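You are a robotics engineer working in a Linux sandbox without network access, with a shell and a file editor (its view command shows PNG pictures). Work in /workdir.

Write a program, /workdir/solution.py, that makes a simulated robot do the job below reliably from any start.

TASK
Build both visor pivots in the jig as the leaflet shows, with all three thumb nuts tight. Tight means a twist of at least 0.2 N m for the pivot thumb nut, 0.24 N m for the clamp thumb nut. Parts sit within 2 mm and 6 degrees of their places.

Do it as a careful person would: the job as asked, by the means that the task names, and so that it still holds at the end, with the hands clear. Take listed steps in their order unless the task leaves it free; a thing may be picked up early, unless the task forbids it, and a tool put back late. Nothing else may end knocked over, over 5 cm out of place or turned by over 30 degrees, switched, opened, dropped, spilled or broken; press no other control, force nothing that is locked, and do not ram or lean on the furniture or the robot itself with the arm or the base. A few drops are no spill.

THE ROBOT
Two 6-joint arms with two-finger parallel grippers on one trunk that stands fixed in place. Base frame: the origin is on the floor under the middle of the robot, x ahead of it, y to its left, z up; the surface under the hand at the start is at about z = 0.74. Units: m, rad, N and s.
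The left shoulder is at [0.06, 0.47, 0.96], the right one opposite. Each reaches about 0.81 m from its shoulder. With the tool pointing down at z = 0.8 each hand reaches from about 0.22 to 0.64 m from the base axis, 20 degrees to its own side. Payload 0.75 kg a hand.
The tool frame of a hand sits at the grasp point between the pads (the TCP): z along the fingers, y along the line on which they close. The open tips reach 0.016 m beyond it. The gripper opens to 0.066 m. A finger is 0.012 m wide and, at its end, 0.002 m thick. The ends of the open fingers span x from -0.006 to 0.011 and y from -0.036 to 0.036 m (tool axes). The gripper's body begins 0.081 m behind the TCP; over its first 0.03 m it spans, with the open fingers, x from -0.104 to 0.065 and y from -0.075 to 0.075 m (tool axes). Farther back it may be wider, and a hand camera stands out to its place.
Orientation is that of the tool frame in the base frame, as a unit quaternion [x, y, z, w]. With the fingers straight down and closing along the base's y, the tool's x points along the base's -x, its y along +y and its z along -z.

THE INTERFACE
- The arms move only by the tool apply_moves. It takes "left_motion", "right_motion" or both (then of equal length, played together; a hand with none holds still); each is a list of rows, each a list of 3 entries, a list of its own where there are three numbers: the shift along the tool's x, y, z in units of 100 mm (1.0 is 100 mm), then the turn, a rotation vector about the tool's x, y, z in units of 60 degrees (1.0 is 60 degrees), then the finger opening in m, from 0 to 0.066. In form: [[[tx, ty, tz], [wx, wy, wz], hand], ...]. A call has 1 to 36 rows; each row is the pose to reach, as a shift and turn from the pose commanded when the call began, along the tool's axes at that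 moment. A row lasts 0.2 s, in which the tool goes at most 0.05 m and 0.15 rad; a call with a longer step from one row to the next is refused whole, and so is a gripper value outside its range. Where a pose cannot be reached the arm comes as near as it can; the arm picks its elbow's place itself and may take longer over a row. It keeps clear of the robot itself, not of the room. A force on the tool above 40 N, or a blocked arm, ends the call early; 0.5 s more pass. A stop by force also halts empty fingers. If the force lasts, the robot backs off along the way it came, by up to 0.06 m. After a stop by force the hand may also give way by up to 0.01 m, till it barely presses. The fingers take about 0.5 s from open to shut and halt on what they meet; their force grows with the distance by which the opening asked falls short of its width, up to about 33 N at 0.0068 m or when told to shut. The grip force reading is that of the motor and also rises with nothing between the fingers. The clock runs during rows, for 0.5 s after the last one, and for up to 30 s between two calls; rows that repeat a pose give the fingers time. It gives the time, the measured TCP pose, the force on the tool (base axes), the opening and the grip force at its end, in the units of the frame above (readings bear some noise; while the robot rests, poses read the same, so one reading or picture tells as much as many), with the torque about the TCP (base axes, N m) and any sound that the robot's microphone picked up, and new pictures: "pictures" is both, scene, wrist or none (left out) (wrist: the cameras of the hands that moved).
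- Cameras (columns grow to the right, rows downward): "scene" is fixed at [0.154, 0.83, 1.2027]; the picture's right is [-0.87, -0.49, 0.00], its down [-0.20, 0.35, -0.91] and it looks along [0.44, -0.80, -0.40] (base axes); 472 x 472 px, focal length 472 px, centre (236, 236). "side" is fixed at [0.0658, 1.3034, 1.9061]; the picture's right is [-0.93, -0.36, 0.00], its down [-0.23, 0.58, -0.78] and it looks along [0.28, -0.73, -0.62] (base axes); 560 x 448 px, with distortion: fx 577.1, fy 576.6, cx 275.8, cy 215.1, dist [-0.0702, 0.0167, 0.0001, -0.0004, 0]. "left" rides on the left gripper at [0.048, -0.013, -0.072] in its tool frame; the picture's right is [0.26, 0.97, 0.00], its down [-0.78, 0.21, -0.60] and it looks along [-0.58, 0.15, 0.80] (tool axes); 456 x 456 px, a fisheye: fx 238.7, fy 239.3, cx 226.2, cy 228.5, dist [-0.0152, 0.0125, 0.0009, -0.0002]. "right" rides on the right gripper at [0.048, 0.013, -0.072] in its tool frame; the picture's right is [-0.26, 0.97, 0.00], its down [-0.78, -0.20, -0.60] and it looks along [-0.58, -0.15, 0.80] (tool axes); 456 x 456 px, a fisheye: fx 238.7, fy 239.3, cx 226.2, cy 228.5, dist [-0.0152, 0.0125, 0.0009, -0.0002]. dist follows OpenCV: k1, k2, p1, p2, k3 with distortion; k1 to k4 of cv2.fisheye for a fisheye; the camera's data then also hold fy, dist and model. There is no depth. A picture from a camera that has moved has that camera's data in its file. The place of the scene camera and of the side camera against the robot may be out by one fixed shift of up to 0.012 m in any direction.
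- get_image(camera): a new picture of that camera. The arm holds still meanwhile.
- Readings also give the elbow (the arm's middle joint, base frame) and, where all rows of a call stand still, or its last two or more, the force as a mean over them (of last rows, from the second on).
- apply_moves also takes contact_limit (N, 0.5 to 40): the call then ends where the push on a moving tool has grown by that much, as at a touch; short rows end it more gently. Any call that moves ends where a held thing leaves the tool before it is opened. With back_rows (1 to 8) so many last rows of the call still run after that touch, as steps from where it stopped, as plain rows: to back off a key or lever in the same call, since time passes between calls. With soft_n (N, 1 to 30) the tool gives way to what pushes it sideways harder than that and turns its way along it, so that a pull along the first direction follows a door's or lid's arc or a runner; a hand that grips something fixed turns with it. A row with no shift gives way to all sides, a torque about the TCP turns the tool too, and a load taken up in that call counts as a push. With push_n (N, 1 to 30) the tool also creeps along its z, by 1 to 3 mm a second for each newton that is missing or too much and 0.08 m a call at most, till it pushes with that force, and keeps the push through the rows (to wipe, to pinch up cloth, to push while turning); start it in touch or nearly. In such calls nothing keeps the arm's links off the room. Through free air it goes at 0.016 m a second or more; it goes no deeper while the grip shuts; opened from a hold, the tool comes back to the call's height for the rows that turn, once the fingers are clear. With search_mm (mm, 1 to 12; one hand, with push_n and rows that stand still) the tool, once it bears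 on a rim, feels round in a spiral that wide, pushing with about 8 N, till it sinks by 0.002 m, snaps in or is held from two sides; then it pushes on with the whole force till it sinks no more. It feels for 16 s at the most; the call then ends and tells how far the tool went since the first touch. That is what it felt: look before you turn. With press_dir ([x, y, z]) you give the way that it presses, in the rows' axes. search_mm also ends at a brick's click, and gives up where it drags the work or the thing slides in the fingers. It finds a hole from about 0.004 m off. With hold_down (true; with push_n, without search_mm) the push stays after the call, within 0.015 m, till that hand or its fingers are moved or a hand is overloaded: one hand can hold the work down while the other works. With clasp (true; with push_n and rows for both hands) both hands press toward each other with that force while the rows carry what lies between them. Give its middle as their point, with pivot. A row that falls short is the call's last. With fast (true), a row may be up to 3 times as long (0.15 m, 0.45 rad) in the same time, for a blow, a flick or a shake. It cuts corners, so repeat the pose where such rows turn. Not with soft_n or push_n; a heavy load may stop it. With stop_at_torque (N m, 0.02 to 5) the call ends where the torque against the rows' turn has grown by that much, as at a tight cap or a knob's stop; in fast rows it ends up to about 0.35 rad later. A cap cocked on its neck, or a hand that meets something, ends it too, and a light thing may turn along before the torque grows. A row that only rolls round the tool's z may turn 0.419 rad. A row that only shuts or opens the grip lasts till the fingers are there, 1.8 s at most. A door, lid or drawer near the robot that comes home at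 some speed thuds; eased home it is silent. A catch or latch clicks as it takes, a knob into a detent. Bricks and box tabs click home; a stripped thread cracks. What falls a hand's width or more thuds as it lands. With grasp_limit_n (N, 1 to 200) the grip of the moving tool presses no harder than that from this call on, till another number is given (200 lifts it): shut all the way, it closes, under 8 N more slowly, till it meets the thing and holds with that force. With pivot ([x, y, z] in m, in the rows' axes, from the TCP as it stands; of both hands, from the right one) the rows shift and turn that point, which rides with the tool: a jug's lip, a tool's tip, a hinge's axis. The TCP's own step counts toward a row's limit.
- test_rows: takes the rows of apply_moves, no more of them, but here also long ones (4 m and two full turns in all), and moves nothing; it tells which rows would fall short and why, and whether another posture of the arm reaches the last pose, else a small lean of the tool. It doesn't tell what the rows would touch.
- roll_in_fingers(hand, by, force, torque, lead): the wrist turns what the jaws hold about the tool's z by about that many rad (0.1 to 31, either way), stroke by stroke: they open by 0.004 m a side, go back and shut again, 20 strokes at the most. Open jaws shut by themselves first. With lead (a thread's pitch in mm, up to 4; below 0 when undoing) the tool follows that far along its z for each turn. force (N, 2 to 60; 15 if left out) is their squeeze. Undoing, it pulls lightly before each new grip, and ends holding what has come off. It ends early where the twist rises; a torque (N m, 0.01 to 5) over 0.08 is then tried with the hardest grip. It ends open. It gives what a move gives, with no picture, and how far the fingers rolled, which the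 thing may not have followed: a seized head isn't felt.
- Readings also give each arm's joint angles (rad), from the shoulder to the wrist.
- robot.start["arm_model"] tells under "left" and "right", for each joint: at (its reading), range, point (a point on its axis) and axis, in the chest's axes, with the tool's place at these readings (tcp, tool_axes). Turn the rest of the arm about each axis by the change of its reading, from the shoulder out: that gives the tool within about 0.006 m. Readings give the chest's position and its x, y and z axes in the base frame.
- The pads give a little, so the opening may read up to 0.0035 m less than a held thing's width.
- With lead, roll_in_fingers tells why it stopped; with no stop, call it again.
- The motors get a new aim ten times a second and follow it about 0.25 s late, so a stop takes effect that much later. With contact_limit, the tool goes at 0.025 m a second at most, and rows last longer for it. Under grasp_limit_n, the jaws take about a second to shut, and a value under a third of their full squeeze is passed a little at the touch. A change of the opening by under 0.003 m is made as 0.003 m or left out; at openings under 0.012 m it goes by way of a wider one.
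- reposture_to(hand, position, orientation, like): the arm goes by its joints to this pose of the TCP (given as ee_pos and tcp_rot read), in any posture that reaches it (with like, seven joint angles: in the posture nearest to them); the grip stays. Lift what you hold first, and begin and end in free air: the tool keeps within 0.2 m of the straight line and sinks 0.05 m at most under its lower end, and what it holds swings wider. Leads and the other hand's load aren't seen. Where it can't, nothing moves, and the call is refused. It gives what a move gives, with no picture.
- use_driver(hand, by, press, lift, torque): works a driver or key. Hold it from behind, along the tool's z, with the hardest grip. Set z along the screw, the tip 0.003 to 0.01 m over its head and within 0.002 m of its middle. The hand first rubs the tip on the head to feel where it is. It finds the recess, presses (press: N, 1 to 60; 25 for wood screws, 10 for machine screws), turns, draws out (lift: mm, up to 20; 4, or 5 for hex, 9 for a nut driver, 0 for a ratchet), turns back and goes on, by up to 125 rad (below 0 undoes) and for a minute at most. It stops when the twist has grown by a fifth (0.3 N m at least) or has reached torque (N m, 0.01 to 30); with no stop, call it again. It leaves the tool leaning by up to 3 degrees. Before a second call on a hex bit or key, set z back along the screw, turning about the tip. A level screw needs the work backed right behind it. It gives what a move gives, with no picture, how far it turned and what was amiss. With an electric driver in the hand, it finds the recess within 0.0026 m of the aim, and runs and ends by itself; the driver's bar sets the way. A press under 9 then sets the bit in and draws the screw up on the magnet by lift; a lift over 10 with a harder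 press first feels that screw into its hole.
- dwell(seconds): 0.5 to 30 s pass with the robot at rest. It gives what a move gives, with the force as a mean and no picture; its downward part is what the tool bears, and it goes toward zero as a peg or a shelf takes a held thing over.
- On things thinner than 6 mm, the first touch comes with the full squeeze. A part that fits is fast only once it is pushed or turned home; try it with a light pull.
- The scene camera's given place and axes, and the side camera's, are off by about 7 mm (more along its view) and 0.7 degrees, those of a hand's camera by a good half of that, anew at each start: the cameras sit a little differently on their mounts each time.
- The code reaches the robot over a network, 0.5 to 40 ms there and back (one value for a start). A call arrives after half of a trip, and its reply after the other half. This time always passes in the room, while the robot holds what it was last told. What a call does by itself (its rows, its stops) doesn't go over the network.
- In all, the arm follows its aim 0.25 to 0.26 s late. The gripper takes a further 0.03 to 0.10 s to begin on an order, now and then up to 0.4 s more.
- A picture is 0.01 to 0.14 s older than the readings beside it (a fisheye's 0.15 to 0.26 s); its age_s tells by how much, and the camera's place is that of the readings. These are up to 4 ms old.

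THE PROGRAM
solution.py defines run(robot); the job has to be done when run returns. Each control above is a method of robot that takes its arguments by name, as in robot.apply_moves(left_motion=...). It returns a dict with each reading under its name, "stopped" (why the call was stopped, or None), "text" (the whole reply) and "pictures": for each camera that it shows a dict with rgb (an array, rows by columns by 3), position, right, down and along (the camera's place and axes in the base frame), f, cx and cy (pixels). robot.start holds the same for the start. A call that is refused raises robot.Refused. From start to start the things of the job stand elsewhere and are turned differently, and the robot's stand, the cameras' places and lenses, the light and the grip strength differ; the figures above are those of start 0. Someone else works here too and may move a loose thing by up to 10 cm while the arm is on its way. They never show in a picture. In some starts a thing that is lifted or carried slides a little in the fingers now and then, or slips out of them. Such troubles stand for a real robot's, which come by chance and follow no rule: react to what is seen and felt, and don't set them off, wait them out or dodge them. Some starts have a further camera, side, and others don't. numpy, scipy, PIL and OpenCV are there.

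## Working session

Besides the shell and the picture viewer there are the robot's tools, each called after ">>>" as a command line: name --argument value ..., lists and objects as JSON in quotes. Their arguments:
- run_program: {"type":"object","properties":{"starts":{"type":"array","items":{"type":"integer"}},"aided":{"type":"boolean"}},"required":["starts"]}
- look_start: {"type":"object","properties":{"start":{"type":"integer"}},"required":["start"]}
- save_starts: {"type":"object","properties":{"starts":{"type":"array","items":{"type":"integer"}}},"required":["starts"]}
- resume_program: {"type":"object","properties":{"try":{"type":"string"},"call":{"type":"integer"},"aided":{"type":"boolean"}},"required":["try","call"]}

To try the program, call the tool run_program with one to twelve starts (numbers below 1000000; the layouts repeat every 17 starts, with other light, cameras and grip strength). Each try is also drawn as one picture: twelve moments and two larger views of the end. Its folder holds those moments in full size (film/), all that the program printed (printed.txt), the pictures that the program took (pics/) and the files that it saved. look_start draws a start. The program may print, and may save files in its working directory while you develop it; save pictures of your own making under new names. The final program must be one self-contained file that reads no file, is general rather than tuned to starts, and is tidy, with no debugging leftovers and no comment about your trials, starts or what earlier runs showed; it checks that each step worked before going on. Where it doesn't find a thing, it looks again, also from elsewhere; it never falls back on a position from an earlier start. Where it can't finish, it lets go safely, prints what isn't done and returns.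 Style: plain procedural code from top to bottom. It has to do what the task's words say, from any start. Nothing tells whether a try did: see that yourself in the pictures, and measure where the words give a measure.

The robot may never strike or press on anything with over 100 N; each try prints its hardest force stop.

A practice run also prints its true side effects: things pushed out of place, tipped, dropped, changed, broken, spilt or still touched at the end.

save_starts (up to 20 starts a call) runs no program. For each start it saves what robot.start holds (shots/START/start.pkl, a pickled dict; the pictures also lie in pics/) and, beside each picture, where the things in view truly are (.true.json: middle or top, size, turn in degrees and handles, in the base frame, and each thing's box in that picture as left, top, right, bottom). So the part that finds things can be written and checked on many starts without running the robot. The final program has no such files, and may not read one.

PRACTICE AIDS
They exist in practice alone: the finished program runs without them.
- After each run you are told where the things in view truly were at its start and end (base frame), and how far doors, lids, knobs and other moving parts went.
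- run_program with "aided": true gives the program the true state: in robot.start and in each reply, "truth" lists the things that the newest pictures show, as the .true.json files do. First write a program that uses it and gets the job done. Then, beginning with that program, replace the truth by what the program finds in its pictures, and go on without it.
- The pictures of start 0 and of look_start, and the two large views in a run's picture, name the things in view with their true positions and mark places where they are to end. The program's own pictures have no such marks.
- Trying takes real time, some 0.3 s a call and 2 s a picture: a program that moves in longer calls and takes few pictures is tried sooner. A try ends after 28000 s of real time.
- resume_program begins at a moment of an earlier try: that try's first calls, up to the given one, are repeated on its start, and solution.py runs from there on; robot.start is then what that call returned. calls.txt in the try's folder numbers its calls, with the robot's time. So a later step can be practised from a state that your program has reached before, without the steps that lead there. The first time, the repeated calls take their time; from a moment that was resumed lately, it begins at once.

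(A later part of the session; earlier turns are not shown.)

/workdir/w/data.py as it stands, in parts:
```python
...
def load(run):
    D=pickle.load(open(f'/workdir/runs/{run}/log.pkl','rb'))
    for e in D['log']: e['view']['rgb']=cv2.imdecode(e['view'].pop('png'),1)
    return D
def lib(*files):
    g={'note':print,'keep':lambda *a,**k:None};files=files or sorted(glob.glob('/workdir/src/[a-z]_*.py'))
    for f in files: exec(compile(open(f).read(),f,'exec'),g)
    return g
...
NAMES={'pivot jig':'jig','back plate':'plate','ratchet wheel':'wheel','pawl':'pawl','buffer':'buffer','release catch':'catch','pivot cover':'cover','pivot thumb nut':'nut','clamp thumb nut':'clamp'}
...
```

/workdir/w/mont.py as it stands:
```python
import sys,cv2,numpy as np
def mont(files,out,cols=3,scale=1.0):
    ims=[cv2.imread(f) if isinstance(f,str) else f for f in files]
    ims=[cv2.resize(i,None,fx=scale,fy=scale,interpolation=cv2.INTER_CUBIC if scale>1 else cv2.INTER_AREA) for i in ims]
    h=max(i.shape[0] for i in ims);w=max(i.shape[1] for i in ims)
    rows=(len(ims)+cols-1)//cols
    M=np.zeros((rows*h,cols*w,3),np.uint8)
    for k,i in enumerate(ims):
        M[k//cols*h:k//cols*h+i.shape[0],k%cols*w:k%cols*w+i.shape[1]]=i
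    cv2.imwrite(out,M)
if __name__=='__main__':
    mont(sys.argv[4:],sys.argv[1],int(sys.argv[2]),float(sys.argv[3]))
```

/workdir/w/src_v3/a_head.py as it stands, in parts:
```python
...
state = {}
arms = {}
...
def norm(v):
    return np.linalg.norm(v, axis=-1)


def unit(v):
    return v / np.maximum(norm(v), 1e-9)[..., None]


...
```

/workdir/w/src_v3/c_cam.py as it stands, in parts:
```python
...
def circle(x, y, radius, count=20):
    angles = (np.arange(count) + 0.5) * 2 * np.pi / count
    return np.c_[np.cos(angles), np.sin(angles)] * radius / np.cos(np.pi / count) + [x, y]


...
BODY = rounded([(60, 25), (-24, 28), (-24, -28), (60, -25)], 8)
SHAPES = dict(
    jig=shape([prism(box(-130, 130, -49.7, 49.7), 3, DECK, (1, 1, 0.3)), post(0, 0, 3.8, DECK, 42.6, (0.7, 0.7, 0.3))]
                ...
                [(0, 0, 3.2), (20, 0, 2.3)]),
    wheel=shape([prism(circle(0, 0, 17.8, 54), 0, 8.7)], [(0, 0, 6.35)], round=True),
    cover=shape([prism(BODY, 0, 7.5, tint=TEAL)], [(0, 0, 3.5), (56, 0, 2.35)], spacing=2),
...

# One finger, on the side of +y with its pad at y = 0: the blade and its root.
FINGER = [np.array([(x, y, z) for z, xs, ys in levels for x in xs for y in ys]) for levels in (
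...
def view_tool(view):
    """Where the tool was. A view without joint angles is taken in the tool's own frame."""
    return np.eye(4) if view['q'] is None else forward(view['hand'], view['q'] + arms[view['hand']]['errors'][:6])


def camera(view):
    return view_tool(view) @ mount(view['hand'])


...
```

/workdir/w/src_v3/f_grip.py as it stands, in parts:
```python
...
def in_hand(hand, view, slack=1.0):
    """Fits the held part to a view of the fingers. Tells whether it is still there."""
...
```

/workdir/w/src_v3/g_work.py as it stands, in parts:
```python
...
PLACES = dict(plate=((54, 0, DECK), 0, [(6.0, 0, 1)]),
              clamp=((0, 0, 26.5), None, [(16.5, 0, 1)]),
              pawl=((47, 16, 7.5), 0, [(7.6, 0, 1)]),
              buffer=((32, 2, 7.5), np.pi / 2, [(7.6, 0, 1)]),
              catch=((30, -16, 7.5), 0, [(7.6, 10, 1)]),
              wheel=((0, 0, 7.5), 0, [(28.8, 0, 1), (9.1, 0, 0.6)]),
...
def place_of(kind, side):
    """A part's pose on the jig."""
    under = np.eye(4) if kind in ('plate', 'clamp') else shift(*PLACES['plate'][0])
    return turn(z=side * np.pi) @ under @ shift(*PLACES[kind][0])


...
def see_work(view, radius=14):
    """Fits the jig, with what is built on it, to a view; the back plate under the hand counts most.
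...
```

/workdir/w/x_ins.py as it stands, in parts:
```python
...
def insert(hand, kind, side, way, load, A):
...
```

```bash
cd /workdir && python w/dbg.py 017_start36 275 340 | cut -c1-150;  python w/dbg.py 017_start40 225 280 | cut -c1-150
```

```text
275 home [-0.3 0.2 1.3 4.2 4.3 -3.5] F [-0.4 0.3 7.2]
279 placed pawl [-0.3 0.1 1.4 5.6 -6.3 -6.8] 0.74 {w .73}
279 TRUE pawl 0 [0.2 -0.7 0.5 0 0 -1] 0
279 placed pawl [-0.3 0.1 1.4 5.6 -6.3 -6.8] 0.74
279 TRUE pawl 0 [0.2 -0.7 0.5 0 0 -1] 0
279 592s ===== ('pawl', 1)
282 601s examine pawl [395.7 -182.6 748 25 0] [747.2 0.8] True 0.83
282 601s lay aside right pawl grip [1 0 19.3 0 0] to [294.5 -44.6 760.3 90 0]
283 take right pawl [-0.7 -0.1 0 -0.1 0 -0.7] 0.69
292 624s examine pawl [293.8 -45.1 740 90.4 0] [739.4 0.6] True 0.83 {i .63}
294 take left pawl [3.9 2.4 0 0 -0.1 10] 0.67
299 hover [-0.7 -1.7 19.8 6.5 7.4 -0.4] {i[-0.1 0.4 -0.2 | -0 -42 -8] .6} {i .74} {w .69}
300 p7.6 aim[0 0] miss[-0.8 1.4 2.3] tilt[10 8] Fz12.9 {i .76} {w .67}
301 p7.6 aim[0 0] miss[-1.4 1.3 2.5] tilt[7 0] Fz11.1 {i .76} {w .68}
302 p7.6 aim[0 0] miss[-0.5 1.1 2.5] tilt[9 6] Fz11.3 {i .76} {w .67}
303 p7.6 aim[0 -0.2] miss[-0.9 0.4 2.2] tilt[5 6] Fz9.4 {i .78} {w .62}
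304 p7.6 aim[0.2 -0.2] miss[0 0.6 2.4] tilt[7 1] Fz12.6 {i .77} {w .62}
305 p7.6 aim[0.2 -0.4] miss[0 0.5 2.6] tilt[6 1] Fz11.2 {i .76} {w .61}
306 p7.6 aim[0.2 -0.6] miss[-1 0.6 2.4] tilt[6 2] Fz12.4 {i .78} {w .63}
307 p7.6 aim[0.2 -0.6] miss[-0.4 -0.3 2.2] tilt[6 2] Fz13 {i .77} {w .62}
308 p7.6 aim[0.6 -0.4] miss[1.5 0.2 -2.6] tilt[-1 -3] Fz3 {i .75} {w .61}
309 home [1.4 0.3 2.1 -1.3 -3.2 -1.5] F [-3.4 2.3 9]
313 placed pawl [0.3 -0.2 0.9 -1.9 9.7 -9.9] 0.73 {w .68}
313 TRUE pawl 1 [0.2 -0.7 0.5 0 0 -1] 0
313 placed pawl [0.3 -0.2 0.9 -1.9 9.7 -9.9] 0.73
313 TRUE pawl 1 [0.2 -0.7 0.5 0 0 -1] 0
313 674s ===== ('buffer', 0)
316 686s examine buffer [589 394.4 740 0 0] [740.3 0.3] True 0.85
317 take left buffer [-0.6 0.6 0 0 0 -0] 0.84
322 hover [2.5 -1 22 11.4 6.5 -1572.4] {i[1.6 0.1 0.1 | 0 -2 0] .75} {i .66} {w .59}
323 p7.6 aim[0 0] miss[0.3 0.7 0.3] tilt[9 11] Fz8.1 {i .61} {w .59}
324 p7.6 aim[-0.2 -0.2] miss[-0.3 0 0.6] tilt[-1 2] Fz8.5 {i .69} {w .58}
325 p7.6 aim[0.4 -0.6] miss[0.2 0.2 0.7] tilt[-2 0] Fz7.4 {i .72} {w .6}
326 p7.6 aim[0.2 -0.8] miss[-0.1 -0.7 0.7] tilt[6 8] Fz8.1 {i .61} {w .59}
327 p7.6 aim[1 -0.4] miss[1.4 -0.2 0.8] tilt[-1 -5] Fz8.2 {i .66} {w .6}
328 p7.6 aim[-1 0.4] miss[-0.3 0.6 0.9] tilt[-0 -5] Fz7.1 {i .62} {w .59}
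329 p7.6 aim[-1.2 -0.2] miss[-1.4 -0.4 1] tilt[15 17] Fz7.6 {i .67} {w .6}
330 p7.6 aim[0.6 -1] miss[1.3 -0.7 1.2] tilt[4 -2] Fz7.8 {i .65} {w .59}
331 p7.6 aim[0 -1.2] miss[0.5 -1.5 1.3] tilt[0 -6] Fz8 {i .62} {w .59}
332 p7.6 aim[-1.2 0.8] miss[-0.8 0.8 1.5] tilt[-5 -12] Fz11 {i .64} {w .61}
333 p7.6 aim[1 1] miss[1.4 1 1.3] tilt[0 -0] Fz9.1 {i .62} {w .6}
334 p7.6 aim[-0.6 -1.2] miss[-0.3 -1.7 1.5] tilt[-2 -4] Fz9.6 {i .62} {w .57}
335 p7.6 aim[0.2 1.6] miss[1.6 2 1.7] tilt[-1 -8] Fz9.1 {i .66} {w .6}
336 p7.6 aim[0 1.6] miss[0.2 1 1.8] tilt[-7 -10] Fz9.2 {i .62} {w .6}
336 739s MISHAP the buffer does not go onto its pin
225 478s examine pawl [324.6 237.9 747.9 -1.2 13.7] [746.1 13.7] False 0.84
225 478s lay aside left pawl grip [1 0 19.3 0 0] to [289 245.6 760.3 90 0]
226 take left pawl [-0.7 0.3 0.2 0.1 0 3.4] 0.69
238 508s examine pawl [287.6 249.3 740 89.8 0] [738.1 1.2] True 0.85 {i .77}
239 take left pawl [-1.1 -1 0 0 -0.1 10.7] 0.79
243 hover [0.1 3.8 23.2 4.2 3.6 -2.3] {i .76} {i .79} {w[-0.9 -2.2 -1.2 | -0 4 2] .68}
244 p7.6 aim[0 0] miss[-1.6 -2.1 0.4] tilt[-2 0] Fz10.1 {i .82} {w[0.1 0.1 1.2 | -1 -2 -0] .65}
245 p7.6 aim[0 0] miss[-1.5 1.7 0.9] tilt[1 -6] Fz8.7 {i .77} {w .67}
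246 p7.6 aim[0 0] miss[-1 0.3 1.1] tilt[-3 0] Fz11.2 {i .81} {w .66}
247 p7.6 aim[0.2 0] miss[-0.9 -2 1.4] tilt[-1 5] Fz8.6 {i .82} {w .65}
248 p7.6 aim[0.2 0] miss[-0.5 -0.6 1.3] tilt[-2 -7] Fz10.8 {i .81} {w .65}
249 p7.6 aim[0.4 0.2] miss[1 0.5 -1.8] tilt[2 -2] Fz3.5 {i .79} {w .65}
250 p7.6 aim[0.2 0] miss[1 0.6 -0.8] tilt[2 -2] Fz4.5 {i .78} {w .67}
251 p7.6 aim[0.2 0] miss[1 0.6 -2.5] tilt[4 0] Fz3.5 {i .78} {w .64}
252 home [1 0.6 1.5 6.6 -0.7 -0.7] F [-4.5 3.6 9.3]
256 placed pawl [0.3 -0.2 0.9 -5.8 0.5 -4.5] 0.81 {w .75}
256 TRUE pawl 0 [0.4 0 0.5 0 0 -1] 0
256 placed pawl [0.3 -0.2 0.9 -5.8 0.5 -4.5] 0.81
256 TRUE pawl 0 [0.4 0 0.5 0 0 -1] 0
256 548s ===== ('pawl', 1)
259 558s examine pawl [441.9 -272.9 748 -94 0] [747 1.5] True 0.81
260 take right pawl [0.3 0.4 0 0.1 -0.1 -7.9] 0.8
265 hover [3.9 -3.2 19.4 -9.9 -41.5 7.6] {i[-1.2 0.3 0.1 | 0 3 3] .69} {i[-0.8 0 0.3 | -3 -32 -0] .85} {w .76}
266 p7.6 aim[0 0] miss[6.1 -3.7 0.1] tilt[-13 -6] Fz6.3 {i .87} {w .75}
267 p7.6 aim[0 0] miss[3.1 -3.1 2.5] tilt[-11 -6] Fz1.4 {i .84} {w[-0.8 0.8 -2.3 | 1 1 2] .75}
268 p7.6 aim[0 0] miss[3.2 -2.2 0.8] tilt[-5 -3] Fz3.1 {i .85} {w[0.9 -0.8 2.5 | -2 0 -3] .73}
269 p7.6 aim[0 0] miss[1.8 -2.6 2.5] tilt[-8 -3] Fz1.7 {i .84} {w .75}
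270 p7.6 aim[0 0] miss[0.6 -1 2.7] tilt[-1 -4] Fz3.1 {i .84} {w .75}
271 p7.6 aim[0 0.2] miss[1 -0.3 3.7] tilt[-1 2] Fz1.3 {i .85} {w .75}
272 p7.6 aim[-0.2 0.2] miss[0 -0.5 2.7] tilt[-1 5] Fz1.6 {i .85} {w[0.6 -0.3 1.3 | 0 -1 -2] .74}
273 p7.6 aim[-0.2 0.6] miss[-0.7 0.1 4.9] tilt[-1 6] Fz2.4 {i .81} {w .74}
274 p7.6 aim[0.2 0.6] miss[0 0.8 6.6] tilt[5 4] Fz2.6 {i .81} {w .71}
275 p7.6 aim[0.8 0.6] miss[-0.7 -0.2 4.8] tilt[2 10] Fz2.6 {i .8} {w .73}
276 p7.6 aim[0.8 0.6] miss[0.8 1.7 4.8] tilt[6 3] Fz1.3 {i .8} {w[-0.8 0.8 -1.6 | 0 1 0] .73}
277 p7.6 aim[0.8 0.4] miss[0.2 -0.3 2.3] tilt[1 4] Fz2.1 {i .82} {w[0.9 -0.8 2 | -0 -1 -1] .74}
278 p7.6 aim[1 0.6] miss[-0.3 1.1 5.6] tilt[8 10] Fz2.8 {i .74} {w .73}
279 p7.6 aim[1 0.6] miss[0.4 2 7.9] tilt[8 7] Fz3 {i .75} {w .73}
279 612s MISHAP the pawl does not go onto its pin
```

```bash
cd /workdir && export OMP_NUM_THREADS=1 OPENBLAS_NUM_THREADS=1; python w/dbg.py 017_start36 447 535 | cut -c1-150; cat w/t_crop.py; python w/t_crop.py 300 45 017_start36 467 468 470 473 477 481 520 524
```

```text
447 placed pawl [-0.1 0 0.7 0.6 -1.8 12.5] 0.73 {w .7}
447 TRUE pawl 0 [1.2 -0.8 0.5 0 0 -0] 0
447 1012s ===== ('buffer', 1)
450 1021s examine buffer [483 -265.9 748 0 0] [749.7 2.4] True 0.88
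450 1021s lay aside right buffer grip [4 0 19 0 0] to [298.5 -48.6 760 0 0]
451 take right buffer [-0.3 -0.2 0 0 0 -0] 0.83
460 1042s examine buffer [293.7 -49.3 740 0 0] [741.4 2.3] True 0.86 {i .71}
462 take left buffer [-2.7 3.5 0 0 0 0] 0.87
467 hover [0.3 -1.9 19.4 -18.9 12.1 1563.9] {i .67} {i .75} {w .61}
468 p7.6 aim[0 0] miss[0 1.3 2.6] tilt[14 -6] Fz10.1 {i .73} {w .59}
469 p7.6 aim[0 -0.2] miss[-0.9 0.2 2.3] tilt[26 -23] Fz10.7 {i[0.1 0.1 0.1 | 2 -29 0] .7} {w .59}
470 p7.6 aim[0.2 -0.2] miss[-0.5 1.1 2.4] tilt[6 3] Fz12.3 {i .74} {w .61}
471 p7.6 aim[0.2 -0.2] miss[-0.9 0.7 2.4] tilt[26 -17] Fz13 {i .72} {w .6}
472 p7.6 aim[0.2 -0.2] miss[0.1 0.9 2.5] tilt[19 -10] Fz11.8 {i .75} {w .6}
473 p7.6 aim[0.2 -0.4] miss[0.2 -0.3 2.3] tilt[26 -24] Fz11.1 {i[0.1 0 0.2 | 1 -30 0] .69} {w .6}
474 p7.6 aim[-0.2 -0.8] miss[-0.7 0.3 2.5] tilt[34 -31] Fz12.4 {i[0.2 0.2 0 | -1 -37 0] .69} {w .59}
475 p7.6 aim[1 0] miss[0.5 1.7 2.8] tilt[18 -17] Fz10.3 {i .71} {w .57}
476 p7.6 aim[0.8 -0.2] miss[0.1 0.6 2.8] tilt[24 -16] Fz12 {i .71} {w .57}
477 p7.6 aim[-0.2 -1] miss[-1 0.6 3] tilt[22 -21] Fz12.1 {i .77} {w .56}
478 p7.6 aim[-0.2 -1] miss[-1 -0.1 3.1] tilt[30 -22] Fz13.4 {i[0.2 -0.1 0.1 | 1 -29 0] .83} {w .57}
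479 p7.6 aim[0.2 -1] miss[0.8 0 3.1] tilt[21 -18] Fz12.6 {i .88} {w .58}
480 p7.6 aim[-0.2 -1] miss[-0.3 0.8 3.2] tilt[25 -23] Fz11.1 {i .86} {w .59}
481 p7.6 aim[-0.2 -1] miss[-0.3 0.9 3] tilt[30 -22] Fz10.6 {i[0.3 -0.1 0 | -0 -26 0] .83} {w .61}
481 1099s MISHAP the buffer does not go onto its pin
508 jig at [487.5 205 740 23.5 0]
508 1155s ===== ('buffer', 1) {w[-3.7 0.9 1 | -0 -1 -0] .64}
512 1177s examine buffer [431.8 94.6 740 0 0] [740.4 1] True 0.84
513 take left buffer [-1.1 0.9 0 0 0 -0] 0.89
517 hover [-1.4 0.7 21.1 -11.5 7.6 1573.9] {i .88} {i .69} {w[-0.6 1.1 -1 | 2 -0 -1] .6}
518 p7.6 aim[0 0] miss[-1.3 1.5 1.5] tilt[-2 8] Fz9.3 {i .67} {w .56}
519 p7.6 aim[0 0] miss[-0.6 0.1 1.4] tilt[-4 5] Fz9.9 {i .75} {w .56}
520 p7.6 aim[0.4 -0.2] miss[-0.3 0.5 1.1] tilt[-0 2] Fz8.9 {i .72} {w .56}
521 p7.6 aim[0.4 -0.4] miss[-1 -0.3 1.1] tilt[5 -1] Fz9.3 {i .74} {w .55}
522 p7.6 aim[0.6 -0.2] miss[0.8 0.3 1.1] tilt[-2 2] Fz10.4 {i .74} {w .55}
523 p7.6 aim[0.2 -0.8] miss[-0.7 -0.2 1] tilt[7 -7] Fz10.9 {i .73} {w .55}
524 p7.6 aim[0.4 -0.8] miss[0.4 -0.2 1] tilt[1 -0] Fz8.6 {i .73} {w .56}
525 p7.6 aim[0.2 -1] miss[0 -0.5 1] tilt[2 -4] Fz9.4 {i .71} {w .55}
526 p7.6 aim[0.4 1.2] miss[0.4 1.5 1] tilt[0 0] Fz9.9 {i .69} {w[0.1 -0.5 0 | -0 2 -4] .54}
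527 p7.6 aim[0.4 -1.2] miss[0.3 0.1 1] tilt[1 -1] Fz12.2 {i .73} {w .56}
528 p7.6 aim[0.6 -1.2] miss[0.9 0 0.9] tilt[8 -10] Fz15.1 {i .71} {w .56}
529 p7.6 aim[0.2 -1.4] miss[-0.2 -0.6 1.1] tilt[8 -6] Fz9 {i .73} {w .56}
530 p7.6 aim[0.8 -1.2] miss[1.1 -1.5 1] tilt[-0 4] Fz9.4 {i .74} {w .56}
531 p7.6 aim[-0.4 -1.6] miss[-0.4 -2 1.1] tilt[-0 4] Fz9.3 {i .75} {w .55}
531 1229s MISHAP the buffer does not go onto its pin
"""t_crop.py RUN size pad calls...   (RUN may be changed inline)"""
import sys,time;sys.path.insert(0,'w')
from data import *
g=lib();G=type('G',(),g);g['note']=lambda *a:None
size=int(sys.argv[1]);pad=int(sys.argv[2]);out=[]
for a in sys.argv[3:]:
    if '_' in a: D=load(a);G.arms.update(D['arms']);G.state.update(D['state']);continue
    raw=a.endswith('r');a=a.rstrip('r')
    for e in [e for e in D['log'] if str(e['call'])==a][:1]:
        v=e['view'];items=[]
        if 'held' in e: items.append((e['kind'],G.view_tool(v)@e['held']))
        if 'pose' in e: items.append((e['kind'],e['pose']))
        if 'jig' in e: items+=[(k,e['jig']@T) for k,T in e['built'][::-1]]+[('jig',e['jig'])]
        im=draw(g,v,items,size=size,pad=pad,crop=bool(items),dots=not raw);cv2.putText(im,'%s %d'%(e['tag'],e['call']),(4,14),0,.5,(0,255,255));out.append(im)
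mont(out[:24],'/workdir/w/a.png',max(1,1600//size))
```

View /workdir/w/a.png

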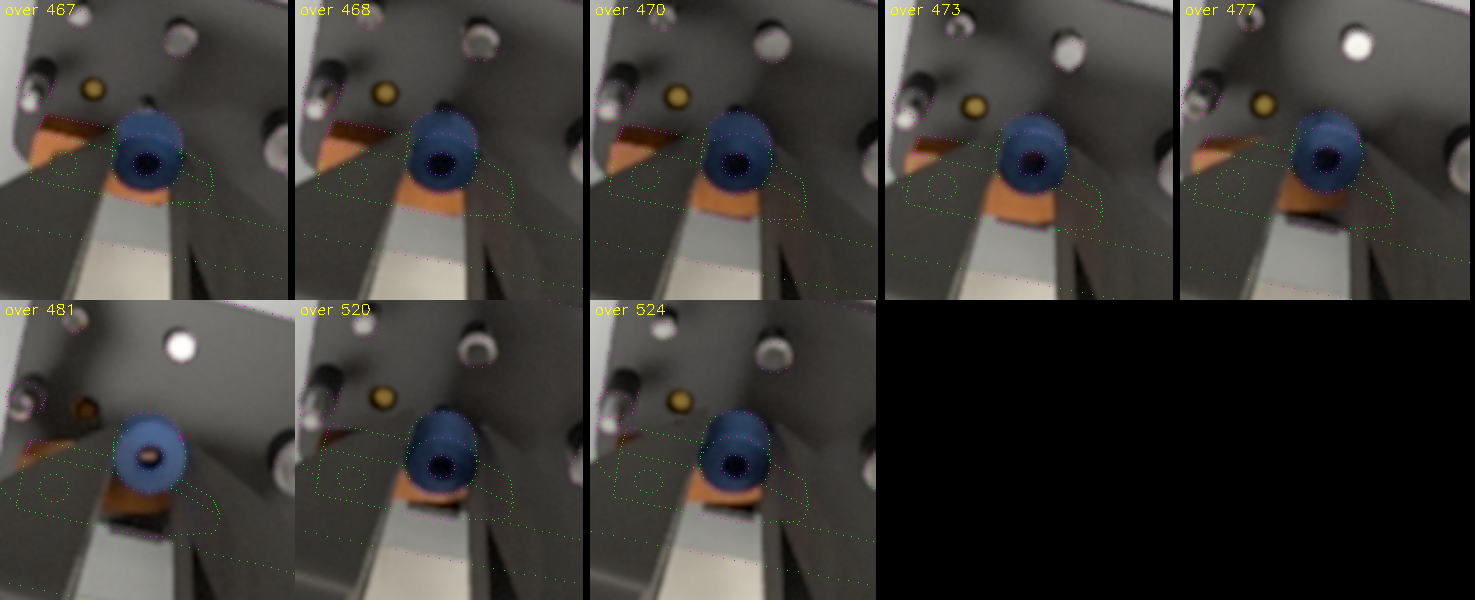

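```bash
cd /workdir && export OMP_NUM_THREADS=1 OPENBLAS_NUM_THREADS=1; cat > w/t_bias.py <<'E'
import sys;sys.path.insert(0,'w')
from data import *
import re
g=lib();G=type('G',(),g)
for r in sys.argv[1:]:
    D=pickle.load(open(f'/workdir/runs/{r}/log.pkl','rb'));G.arms.update(D['arms'])
    homes={int(m[1]):[float(x) for x in m[2].split()] for m in re.finditer(r'\[(\d+) \d+s\] +home \[(.*?)\]',open(f'/workdir/runs/{r}/dbg.txt').read())}
    O=[e for e in D['log'] if e['tag']=='over']
    for i,e in enumerate(O):
        if e['call']+1 not in homes: continue
        k=e['kind'];T=G.view_tool(e['view']);H=T@e['held']
        side=min((0,1),key=lambda s:np.linalg.norm((e['jig']@G.place_of(k,s))[:3,3]-H[:3,3]))
        P=e['jig']@G.place_of(k,side);d=H[:3,3]-P[:3,3];dt=T[:3,:3].T@(d*[1,1,0])
        L=[t for t in e['truth'] or [] if NAMES.get(t['name'])==k];t=min(L,key=lambda t:np.linalg.norm(np.array(t['centre'][:2])*1e3-H[:2,3]))
        tz=t['foot_top_z'][0]*1e3
        s=G.unit(G.camera(e['view'])[:3,3]-H[:3,3]);s=T[:3,:3].T@s
        print(r[-2:],e['view']['hand'][0],'%-6s'%k,'tool xy',dt[:2],'z-true %.1f'%(d[2]+759+G.PLACES[k][0][2]*(k!='plate')-(19 if k=='clamp' else 0)-tz),'home z',homes[e['call']+1][2],'jigz %.1f'%(e['jig'][2,3]-740),'heldz-true %.1f'%(H[2,3]-tz),'sight',(s[:2]/-s[2]).round(2))
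E
python w/t_bias.py 017_start3{4,5,6,7,9} 017_start40
```

```text
34 r plate  tool xy [ 1.4 -0.7] z-true 2.4 home z 0.0 jigz -0.0 heldz-true 1.8 sight [0.6 0.1]
34 r plate  tool xy [1.2 0.1] z-true 4.5 home z 0.3 jigz -0.2 heldz-true 4.4 sight [0.3 0.1]
34 r clamp  tool xy [-0.2  0.1] z-true 1.6 home z 7.6 jigz -1.2 heldz-true 0.4 sight [0.5 0.1]
35 l plate  tool xy [ 1.2 -0.1] z-true 1.5 home z 1.2 jigz 0.4 heldz-true 1.8 sight [ 0.7 -0.1]
35 r plate  tool xy [ 0.6 -0.6] z-true 1.5 home z 1.6 jigz 0.2 heldz-true 1.9 sight [0.4 0.1]
35 r clamp  tool xy [-0.1  0. ] z-true -2.3 home z 6.2 jigz 1.3 heldz-true -1.0 sight [0.5 0.1]
35 l pawl   tool xy [ 0.6 -0. ] z-true 0.3 home z 0.4 jigz 1.3 heldz-true 1.4 sight [ 0.5 -0.1]
35 r pawl   tool xy [-0.4  0.2] z-true -1.6 home z -0.4 jigz 1.1 heldz-true -0.2 sight [0.5 0.1]
35 l buffer tool xy [ 0.6 -0.3] z-true 0.3 home z 0.9 jigz 1.2 heldz-true 1.4 sight [ 0.5 -0.1]
35 r buffer tool xy [-0.6 -0.2] z-true 1.4 home z 1.9 jigz -1.1 heldz-true 0.2 sight [0.5 0.1]
35 l catch  tool xy [-0.8  0.5] z-true -0.6 home z -0.7 jigz 0.9 heldz-true 0.2 sight [ 0.6 -0.1]
35 r catch  tool xy [-0.1  1. ] z-true 0.7 home z 1.3 jigz 1.0 heldz-true 1.6 sight [0.7 0.1]
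35 l wheel  tool xy [1.3 0.1] z-true 1.4 home z 1.6 jigz 1.3 heldz-true 2.5 sight [ 0.5 -0.1]
35 r wheel  tool xy [-0.6 -0.7] z-true 0.5 home z 0.3 jigz 0.3 heldz-true 1.0 sight [0.5 0.1]
35 l cover  tool xy [0.5 0.1] z-true 1.2 home z 1.8 jigz 1.1 heldz-true 2.1 sight [ 0.5 -0.1]
35 r cover  tool xy [-0.3  1.1] z-true 1.3 home z 1.7 jigz 1.1 heldz-true 2.2 sight [0.6 0.1]
35 l nut    tool xy [0.3 0. ] z-true 1.9 home z 9.0 jigz -0.4 heldz-true 1.5 sight [ 0.5 -0.1]
35 r nut    tool xy [0.9 0.5] z-true 1.7 home z 8.8 jigz 1.5 heldz-true 3.3 sight [0.5 0.1]
36 l plate  tool xy [0.3 0.6] z-true 1.1 home z 1.5 jigz 0.1 heldz-true 1.2 sight [ 0.4 -0.1]
36 l plate  tool xy [-1.  -1.1] z-true 1.5 home z 0.9 jigz -0.3 heldz-true 1.2 sight [ 0.4 -0.1]
36 l clamp  tool xy [0.9 0.7] z-true 0.3 home z 7.5 jigz 0.6 heldz-true 1.0 sight [ 0.6 -0.1]
36 l pawl   tool xy [0.6 0.3] z-true 1.4 home z 1.3 jigz 0.7 heldz-true 2.4 sight [ 0.6 -0.1]
36 l pawl   tool xy [ 1.5 -0.2] z-true 1.5 home z 2.1 jigz 0.6 heldz-true 1.7 sight [ 0.6 -0.1]
36 l buffer tool xy [ 1.4 -0.7] z-true 1.8 home z 2.7 jigz 0.5 heldz-true 2.5 sight [ 0.6 -0.1]
37 l plate  tool xy [ 0.6 -0.3] z-true 1.6 home z 2.3 jigz 0.5 heldz-true 2.0 sight [ 0.7 -0.2]
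37 l plate  tool xy [ 1.2 -0. ] z-true 1.3 home z 1.3 jigz 0.7 heldz-true 1.9 sight [ 0.7 -0.2]
37 l clamp  tool xy [-0.1  0.3] z-true -0.9 home z 6.7 jigz 1.5 heldz-true 0.6 sight [ 0.6 -0.2]
39 l plate  tool xy [ 1.4 -0.6] z-true 1.6 home z 1.2 jigz 0.6 heldz-true 2.1 sight [ 0.6 -0.1]
39 r plate  tool xy [1.3 0.6] z-true 2.1 home z 2.0 jigz 1.1 heldz-true 2.6 sight [0.6 0.2]
39 r clamp  tool xy [ 0.6 -0.3] z-true -0.6 home z 6.9 jigz 1.2 heldz-true 0.7 sight [0.5 0.1]
40 l plate  tool xy [ 1.4 -0.2] z-true 1.1 home z 0.7 jigz 1.4 heldz-true 2.3 sight [ 0.7 -0.1]
40 r plate  tool xy [1.4 0.5] z-true 1.2 home z 1.2 jigz 0.8 heldz-true 1.6 sight [0.6 0.1]
40 l clamp  tool xy [ 1.6 -0.5] z-true -3.7 home z 12.5 jigz 1.2 heldz-true -2.6 sight [ 0.5 -0.1]
40 l pawl   tool xy [ 1.  -0.6] z-true 0.6 home z 1.5 jigz 1.9 heldz-true 2.2 sight [ 0.5 -0.1]
```

```bash
cd /workdir && export OMP_NUM_THREADS=1 OPENBLAS_NUM_THREADS=1; python w/t_crop.py 800 400 017_start35 292 293 && cat w/t_work.py | head -40
```

```text
"""t_work.py RUN tags [first last]: refits work and held part in logged views"""
import sys,time;sys.path.insert(0,'w')
from data import *
import os;os.chdir('/tmp')
g=lib(*sorted(glob.glob('/workdir/src/[a-z]_*.py')),'/workdir/src/dev.py');G=type('G',(),g);g['note']=lambda *a:None
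D=load(sys.argv[1]);G.arms.update(D['arms']);G.state.update(D['state']);out=[]
lo,hi=map(int,sys.argv[3:5]) if len(sys.argv)>3 else (0,9999)
J0=None;G.state['reply']={'left_opening':0,'right_opening':0}
for e in D['log']:
    if e['tag'] not in sys.argv[2].split(',') or not lo<=e['call']<=hi:continue
    v=e['view'];h=v['hand'];G.state['built']=e['built'];G.state['things']['jig']=e['jig']
    if J0 is None:J0=G.flat(*e['jig'][:2,3],740,G.yaw_of(e['jig']))
    G.arms[h]['holds']=dict(kind=e['kind'],pose=e['held']) if 'held' in e else None
    t=time.time()
    if 'held' in e: G.in_hand(h,v)
    ok=G.see_work(v);t=time.time()-t
    J=G.state['things']['jig'];s=''
    if 'held' in e:
        P=G.view_tool(v)@G.arms[h]['holds']['pose']
        s=min((G.unstep(G.inv(J@G.place_of(e['kind'],side))@P)*[1,1,1,1e3,1e3,1e3] for side in (0,1)),key=lambda d:abs(d[:3]).sum()+abs(d[5])/100)
    print(e['call'],e['tag'],e['kind'],h[0],ok,'jig',G.unstep(G.inv(J0)@J)*[1,1,1,1e3,1e3,1e3],'err',s,'%.1fs'%t)
    items=[(e['kind'],P)] if 'held' in e else []
    items+=[(k,J@T) for k,T in e['built'][::-1]]+[('jig',J)]
    im=draw(g,v,items,size=760,pad=45,gam=.55);cv2.putText(im,'%s %d'%(e['tag'],e['call']),(4,14),0,.5,(0,255,255));out.append(im)
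mont(out[-4:],"/workdir/w/a.png",2)
```

View /workdir/w/a.png

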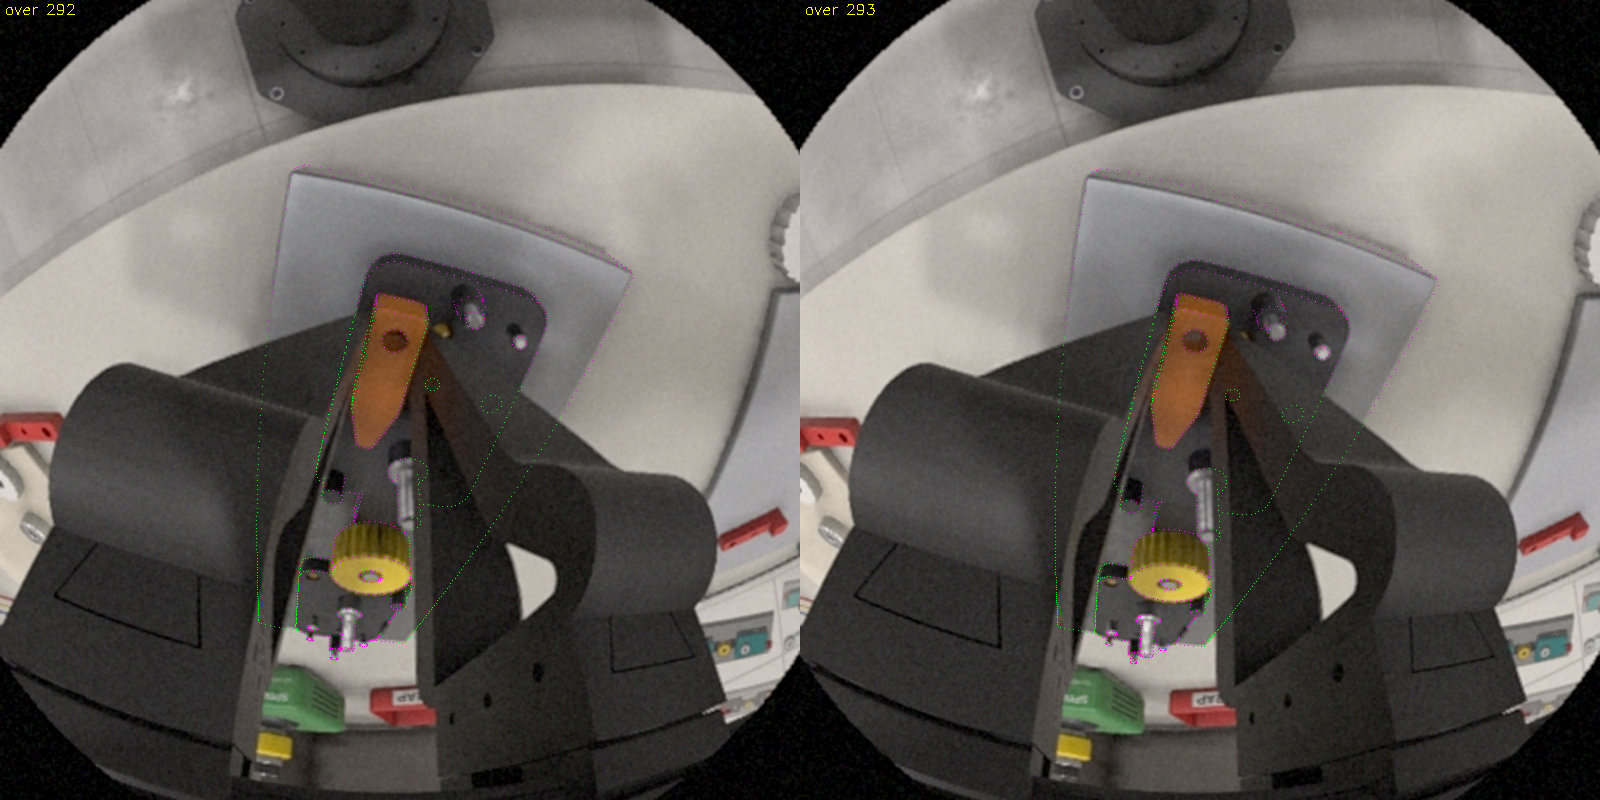

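```bash
cd /workdir && export OMP_NUM_THREADS=1 OPENBLAS_NUM_THREADS=1; python - <<'E'
import sys;sys.path.insert(0,'w')
from data import *
D=pickle.load(open('/workdir/runs/017_start35/log.pkl','rb'))
seen={}
for e in D['log']:
    for t in e['truth'] or []:
        if t['name'] in NAMES and t['tilt']==0:
            seen.setdefault((t['name'],tuple(t['foot_top_z']),t['centre'][2],tuple(t['size'])),e['call'])
for k in sorted(seen):
    if k[1][0] in(.74,.748,.759,.767,.777,.785,.786,.784): print(k,seen[k])
E
awk '{if($4=="reposture_to")print $2-p; p=$2}' runs/017_start35/calls.txt | tr '\n' ' '; head -3 runs/017_start35/calls.txt
```

```text
('back plate', (0.748, 0.785), 0.766, (0.104, 0.055, 0.037)) 22
('back plate', (0.748, 0.785), 0.767, (0.104, 0.055, 0.037)) 108
('back plate', (0.759, 0.796), 0.777, (0.104, 0.055, 0.037)) 120
('back plate', (0.759, 0.796), 0.778, (0.104, 0.055, 0.037)) 131
('back plate', (0.759, 0.797), 0.778, (0.104, 0.055, 0.037)) 289
('back plate', (0.777, 0.815), 0.796, (0.104, 0.055, 0.037)) 110
('buffer', (0.74, 0.749), 0.744, (0.013, 0.012, 0.009)) 22
('buffer', (0.748, 0.757), 0.752, (0.013, 0.012, 0.009)) 22
('buffer', (0.748, 0.757), 0.753, (0.013, 0.012, 0.009)) 343
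('buffer', (0.767, 0.776), 0.771, (0.013, 0.012, 0.009)) 463
('buffer', (0.767, 0.776), 0.772, (0.013, 0.012, 0.009)) 333
('buffer', (0.785, 0.795), 0.79, (0.013, 0.012, 0.009)) 345
('clamp thumb nut', (0.748, 0.764), 0.756, (0.032, 0.032, 0.016)) 22
('clamp thumb nut', (0.767, 0.783), 0.775, (0.032, 0.032, 0.016)) 229
('pawl', (0.748, 0.757), 0.752, (0.04, 0.012, 0.009)) 22
('pawl', (0.748, 0.757), 0.753, (0.04, 0.012, 0.009)) 285
('pawl', (0.767, 0.776), 0.771, (0.04, 0.012, 0.009)) 463
('pawl', (0.767, 0.776), 0.772, (0.04, 0.012, 0.009)) 298
('pawl', (0.767, 0.777), 0.772, (0.04, 0.012, 0.009)) 625
('pawl', (0.785, 0.794), 0.789, (0.04, 0.012, 0.009)) 288
('pivot cover', (0.74, 0.748), 0.744, (0.084, 0.055, 0.008)) 503
('pivot cover', (0.748, 0.756), 0.752, (0.084, 0.055, 0.008)) 22
('pivot cover', (0.777, 0.785), 0.781, (0.084, 0.055, 0.008)) 529
('pivot cover', (0.777, 0.786), 0.781, (0.084, 0.055, 0.008)) 543
('pivot jig', (0.74, 0.783), 0.761, (0.26, 0.1, 0.043)) 22
('pivot thumb nut', (0.74, 0.751), 0.745, (0.026, 0.026, 0.011)) 22
('pivot thumb nut', (0.74, 0.751), 0.746, (0.026, 0.026, 0.011)) 573
('pivot thumb nut', (0.748, 0.759), 0.753, (0.026, 0.026, 0.011)) 22
('pivot thumb nut', (0.748, 0.76), 0.754, (0.026, 0.026, 0.011)) 753
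('pivot thumb nut', (0.785, 0.796), 0.79, (0.026, 0.026, 0.011)) 744
('pivot thumb nut', (0.785, 0.796), 0.791, (0.026, 0.026, 0.011)) 728
('pivot thumb nut', (0.786, 0.797), 0.791, (0.026, 0.026, 0.011)) 715
('ratchet wheel', (0.74, 0.749), 0.744, (0.037, 0.037, 0.009)) 22
('ratchet wheel', (0.74, 0.75), 0.745, (0.037, 0.037, 0.009)) 395
('ratchet wheel', (0.748, 0.757), 0.752, (0.037, 0.037, 0.009)) 22
('ratchet wheel', (0.748, 0.757), 0.753, (0.037, 0.037, 0.009)) 419
('ratchet wheel', (0.767, 0.776), 0.771, (0.037, 0.037, 0.009)) 461
('ratchet wheel', (0.767, 0.776), 0.772, (0.037, 0.037, 0.009)) 410
('release catch', (0.74, 0.756), 0.748, (0.056, 0.012, 0.016)) 22
('release catch', (0.748, 0.764), 0.756, (0.056, 0.012, 0.016)) 22
('release catch', (0.767, 0.783), 0.775, (0.056, 0.012, 0.016)) 370
('release catch', (0.767, 0.784), 0.776, (0.056, 0.012, 0.016)) 625
0.8 0.8 0.8 0.8 0.8 0.7 0.7 0.7 0.8 0.7 0.8 0.7 0.8 0.7 0.7 0.7 0.7 0.7 0.8 0.7 1.3 1 0.8 s reposture_to
2 2.5 s apply_moves
3 3.3 s reposture_to
```

```bash
cd /workdir && export OMP_NUM_THREADS=1 OPENBLAS_NUM_THREADS=1; cat > w/t_in.py <<'E'
"""collects the views in which a part had just entered its pin -> w/in.pkl"""
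import sys;sys.path.insert(0,'w')
from data import *
import re
out=[]
for r in sys.argv[1:]:
    D=pickle.load(open(f'/workdir/runs/{r}/log.pkl','rb'))
    homes={int(m[1]) for m in re.finditer(r'\[(\d+) \d+s\] +home \[(.*?)\]',open(f'/workdir/runs/{r}/dbg.txt').read())}
    for e in D['log']:
        if e['tag']=='over' and e['call']+1 in homes or e['tag']=='placed':
            e['view']['rgb']=cv2.imdecode(e['view'].pop('png'),1);out.append((r,D['arms'],D['state']['things'],e))
pickle.dump(out,open('/workdir/w/in.pkl','wb'));print(len(out))
E
python w/t_in.py 017_start3{4,5,6,7,9} 017_start40
cat > w/t_in2.py <<'E'
import sys,time;sys.path.insert(0,'w')
from data import *
import os,collections;os.chdir('/tmp')
src=sys.argv[1];g=lib(*sorted(glob.glob(src+'/[a-z]_*.py')),'/workdir/src/dev.py');G=type('G',(),g)
N=[];g['note']=lambda *a:N.append(a);g['keep']=lambda *a,**k:None
R=collections.defaultdict(list)
for r,arms,things,e in pickle.load(open('/workdir/w/in.pkl','rb')):
    if e['tag']!='over':continue
    G.arms.update(arms);v=e['view'];h=v['hand'];k=e['kind'];G.state.update(things=dict(things,jig=e['jig']),reply={'left_opening':0,'right_opening':0})
    G.state['built']=[(kk,G.place_of(kk,int(T[0,0]<0))) for kk,T in e['built']]
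    G.arms[h]['holds']=dict(kind=k,pose=e['held']);N.clear()
    G.in_hand(h,v,2);G.see_work(v);J=G.state['things']['jig']
    T=G.view_tool(v);H=T@G.arms[h]['holds']['pose']
    side=min((0,1),key=lambda s:np.linalg.norm((J@G.place_of(k,s))[:3,3]-H[:3,3]))
    P=J@G.place_of(k,side);d=H[:3,3]-P[:3,3];dt=T[:3,:3].T@(d*[1,1,0])
    L=[t for t in e['truth'] or [] if NAMES.get(t['name'])==k];t=min(L,key=lambda t:np.linalg.norm(np.array(t['centre'][:2])*1e3-H[:2,3]))
    tz=t['foot_top_z'][0]*1e3-740
    R[k].append([dt[0],dt[1]*(1 if h=='right' else -1),H[2,3]-J[2,3]-tz,J[2,3]-740,N[0][3],N[1][2]])
np.set_printoptions(precision=2)
for k in R: print('%-7s'%k,len(R[k]),np.mean(R[k],0),np.std(R[k],0)[:4])
A=np.concatenate(list(R.values()));print('all x y z jz si sw',A.mean(0),A.std(0)[:4],'corr',np.corrcoef(A[:,0],A[:,2])[0,1].round(2))
E
python w/t_in2.py /workdir/src
rm -rf /tmp/s2; cp -r src /tmp/s2; python - <<'E'
import re
p='/tmp/s2/c_cam.py';s=open(p).read()
a=s.index('SHAPES = dict(');b=s.index('# One finger')
t=s[a:b]
for x,y in (('7.5','8'),('16.6','17.5'),('36.3','37'),('17.3','18'),('23.3','24'),('15.1','16'),('11.5','12'),('42.6','43'),('0, 8.5,','0, 9,'),('0, 8.7)','0, 9)'),('15.5','16')): t=t.replace(x,y)
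t=t.replace('18,','18,').replace('(0, 0, 18','(0, 0, 18').replace('circle(0, 0, 18, 54)','circle(0, 0, 17.8, 54)')
print(t)
open(p,'w').write(s[:a]+t+s[b:])
p='/tmp/s2/g_work.py';s=open(p).read()
for x,y in ((', 7.5), ',', 8), '),('17.3)','18)'),('24.8)','26)'),('26.5)','27)')): s=s.replace(x,y)
open(p,'w').write(s)
E
python w/t_in2.py /tmp/s2
```

```text
154
plate   12 [0.81 0.08 1.63 0.44 0.8  0.78] [0.79 0.4  0.97 0.55]
clamp   6 [ 0.43 -0.17 -0.95  0.77  0.6   0.71] [0.74 0.39 1.68 0.93]
pawl    5 [0.71 0.18 0.5  1.1  0.75 0.7 ] [0.57 0.28 0.96 0.47]
buffer  3 [0.45 0.33 1.42 0.17 0.72 0.68] [0.81 0.38 0.73 0.98]
catch   2 [-0.66  0.08 -0.26  1.09  0.73  0.71] [0.26 0.66 0.56 0.16]
wheel   2 [ 0.72 -0.38  1.04  0.74  0.56  0.66] [1.39 0.34 0.43 0.43]
cover   2 [0.49 0.49 1.25 0.9  0.83 0.7 ] [0.05 0.57 0.2  0.15]
nut     2 [0.52 0.22 1.97 0.6  0.77 0.64] [0.1  0.2  0.26 0.98]
all x y z jz si sw [0.57 0.08 0.84 0.66 0.73 0.72] [0.81 0.45 1.43 0.73] corr 0.19
SHAPES = dict(
    jig=shape([prism(box(-130, 130, -49.7, 49.7), 3, DECK, (1, 1, 0.3)), post(0, 0, 3.8, DECK, 43, (0.7, 0.7, 0.3))]
              + [post(x * side, y * side, radius, DECK, DECK + 6, (0.6, 0.6, 0.3), BRASS)
                 for x, y, radius in DOWELS for side in (1, -1)], spacing=3),
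    plate=shape([prism(BODY, 0, 8, (1, 1, 1), DARK), prism(rounded(box(-44, -18, -10, 10), 3), 0, 8, tint=DARK),
                 post(0, 0, 6, 8, 17.5, (1, 0, 0), LIGHT), post(0, 0, 3, 17.5, 37, (0.7, 0.6, 0), LIGHT),
                 post(-17, 21, 3.4, 8, 18, (0.2, 0.2, 0), DARK), post(56, 0, 3.4, 8, 18, (0.1, 0.2, 0), DARK),
                 post(56, 0, 2, 18, 24, (0.6, 0.2, 0), LIGHT), prism(box(23, 34.5, 23.5, 25.6), 8, 12, (0, 0, 0))]
                + [post(x, y, radius, 8, 16, (1, 0, 0), LIGHT) for x, y, radius in PINS], spacing=2),
    clamp=shape([prism(circle(0, 0, 15.4, 48), 0, 16, tint=YELLOW)], [(0, 0, 4.5)], round=True),
    pawl=shape([prism(np.array([(6.7, 5.9), (-20.4, 5.9), (-33.3, 2), (-33.3, -2), (-20.4, -5.9), (6.7, -5.9)]), 0, 9,
                      tint=ORANGE)], [(0, 0, 2.86)], spacing=1.2),
    buffer=shape([prism(circle(0, 0, 6.25, 28), 0, 9, tint=BLUE)], [(0, 0, 2.4)], round=True),
    catch=shape([prism(box(-8, 48, -6, 6), 0, 9, tint=RED), prism(box(36, 48, -6, 6), 9, 16, tint=RED)],
                [(0, 0, 3.2), (20, 0, 2.3)]),
    wheel=shape([prism(circle(0, 0, 17.8, 54), 0, 9)], [(0, 0, 6.35)], round=True),
    cover=shape([prism(BODY, 0, 8, tint=TEAL)], [(0, 0, 3.5), (56, 0, 2.35)], spacing=2),
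    nut=shape([prism(circle(0, 0, 12.2, 44), 0, 11)], [(0, 0, 3.4)], round=True),
    board=shape([prism(box(-125, 125, -120, 120), 0, 8)], spacing=5))


plate   12 [0.77 0.21 1.12 0.38 0.8  0.78] [0.73 0.36 0.95 0.51]
clamp   6 [ 0.43 -0.11 -0.61  0.43  0.6   0.69] [0.72 0.45 1.32 0.52]
pawl    5 [0.82 0.2  1.08 0.51 0.75 0.71] [0.63 0.31 1.   0.44]
buffer  3 [ 0.71  0.39  1.82 -0.32  0.73  0.66] [0.7  0.36 0.76 0.96]
catch   2 [-0.66  0.14  0.19  0.59  0.74  0.72] [0.24 0.72 0.58 0.09]
wheel   2 [ 0.43 -0.37  1.25  0.4   0.56  0.7 ] [1.   0.33 0.53 0.38]
cover   2 [-0.04  0.46  1.11  0.56  0.83  0.72] [0.34 0.59 0.13 0.09]
nut     2 [0.63 0.31 2.35 0.22 0.77 0.66] [0.06 0.09 0.11 0.61]
all x y z jz si sw [0.55 0.15 0.9  0.36 0.73 0.72] [0.77 0.46 1.24 0.57] corr 0.17
```

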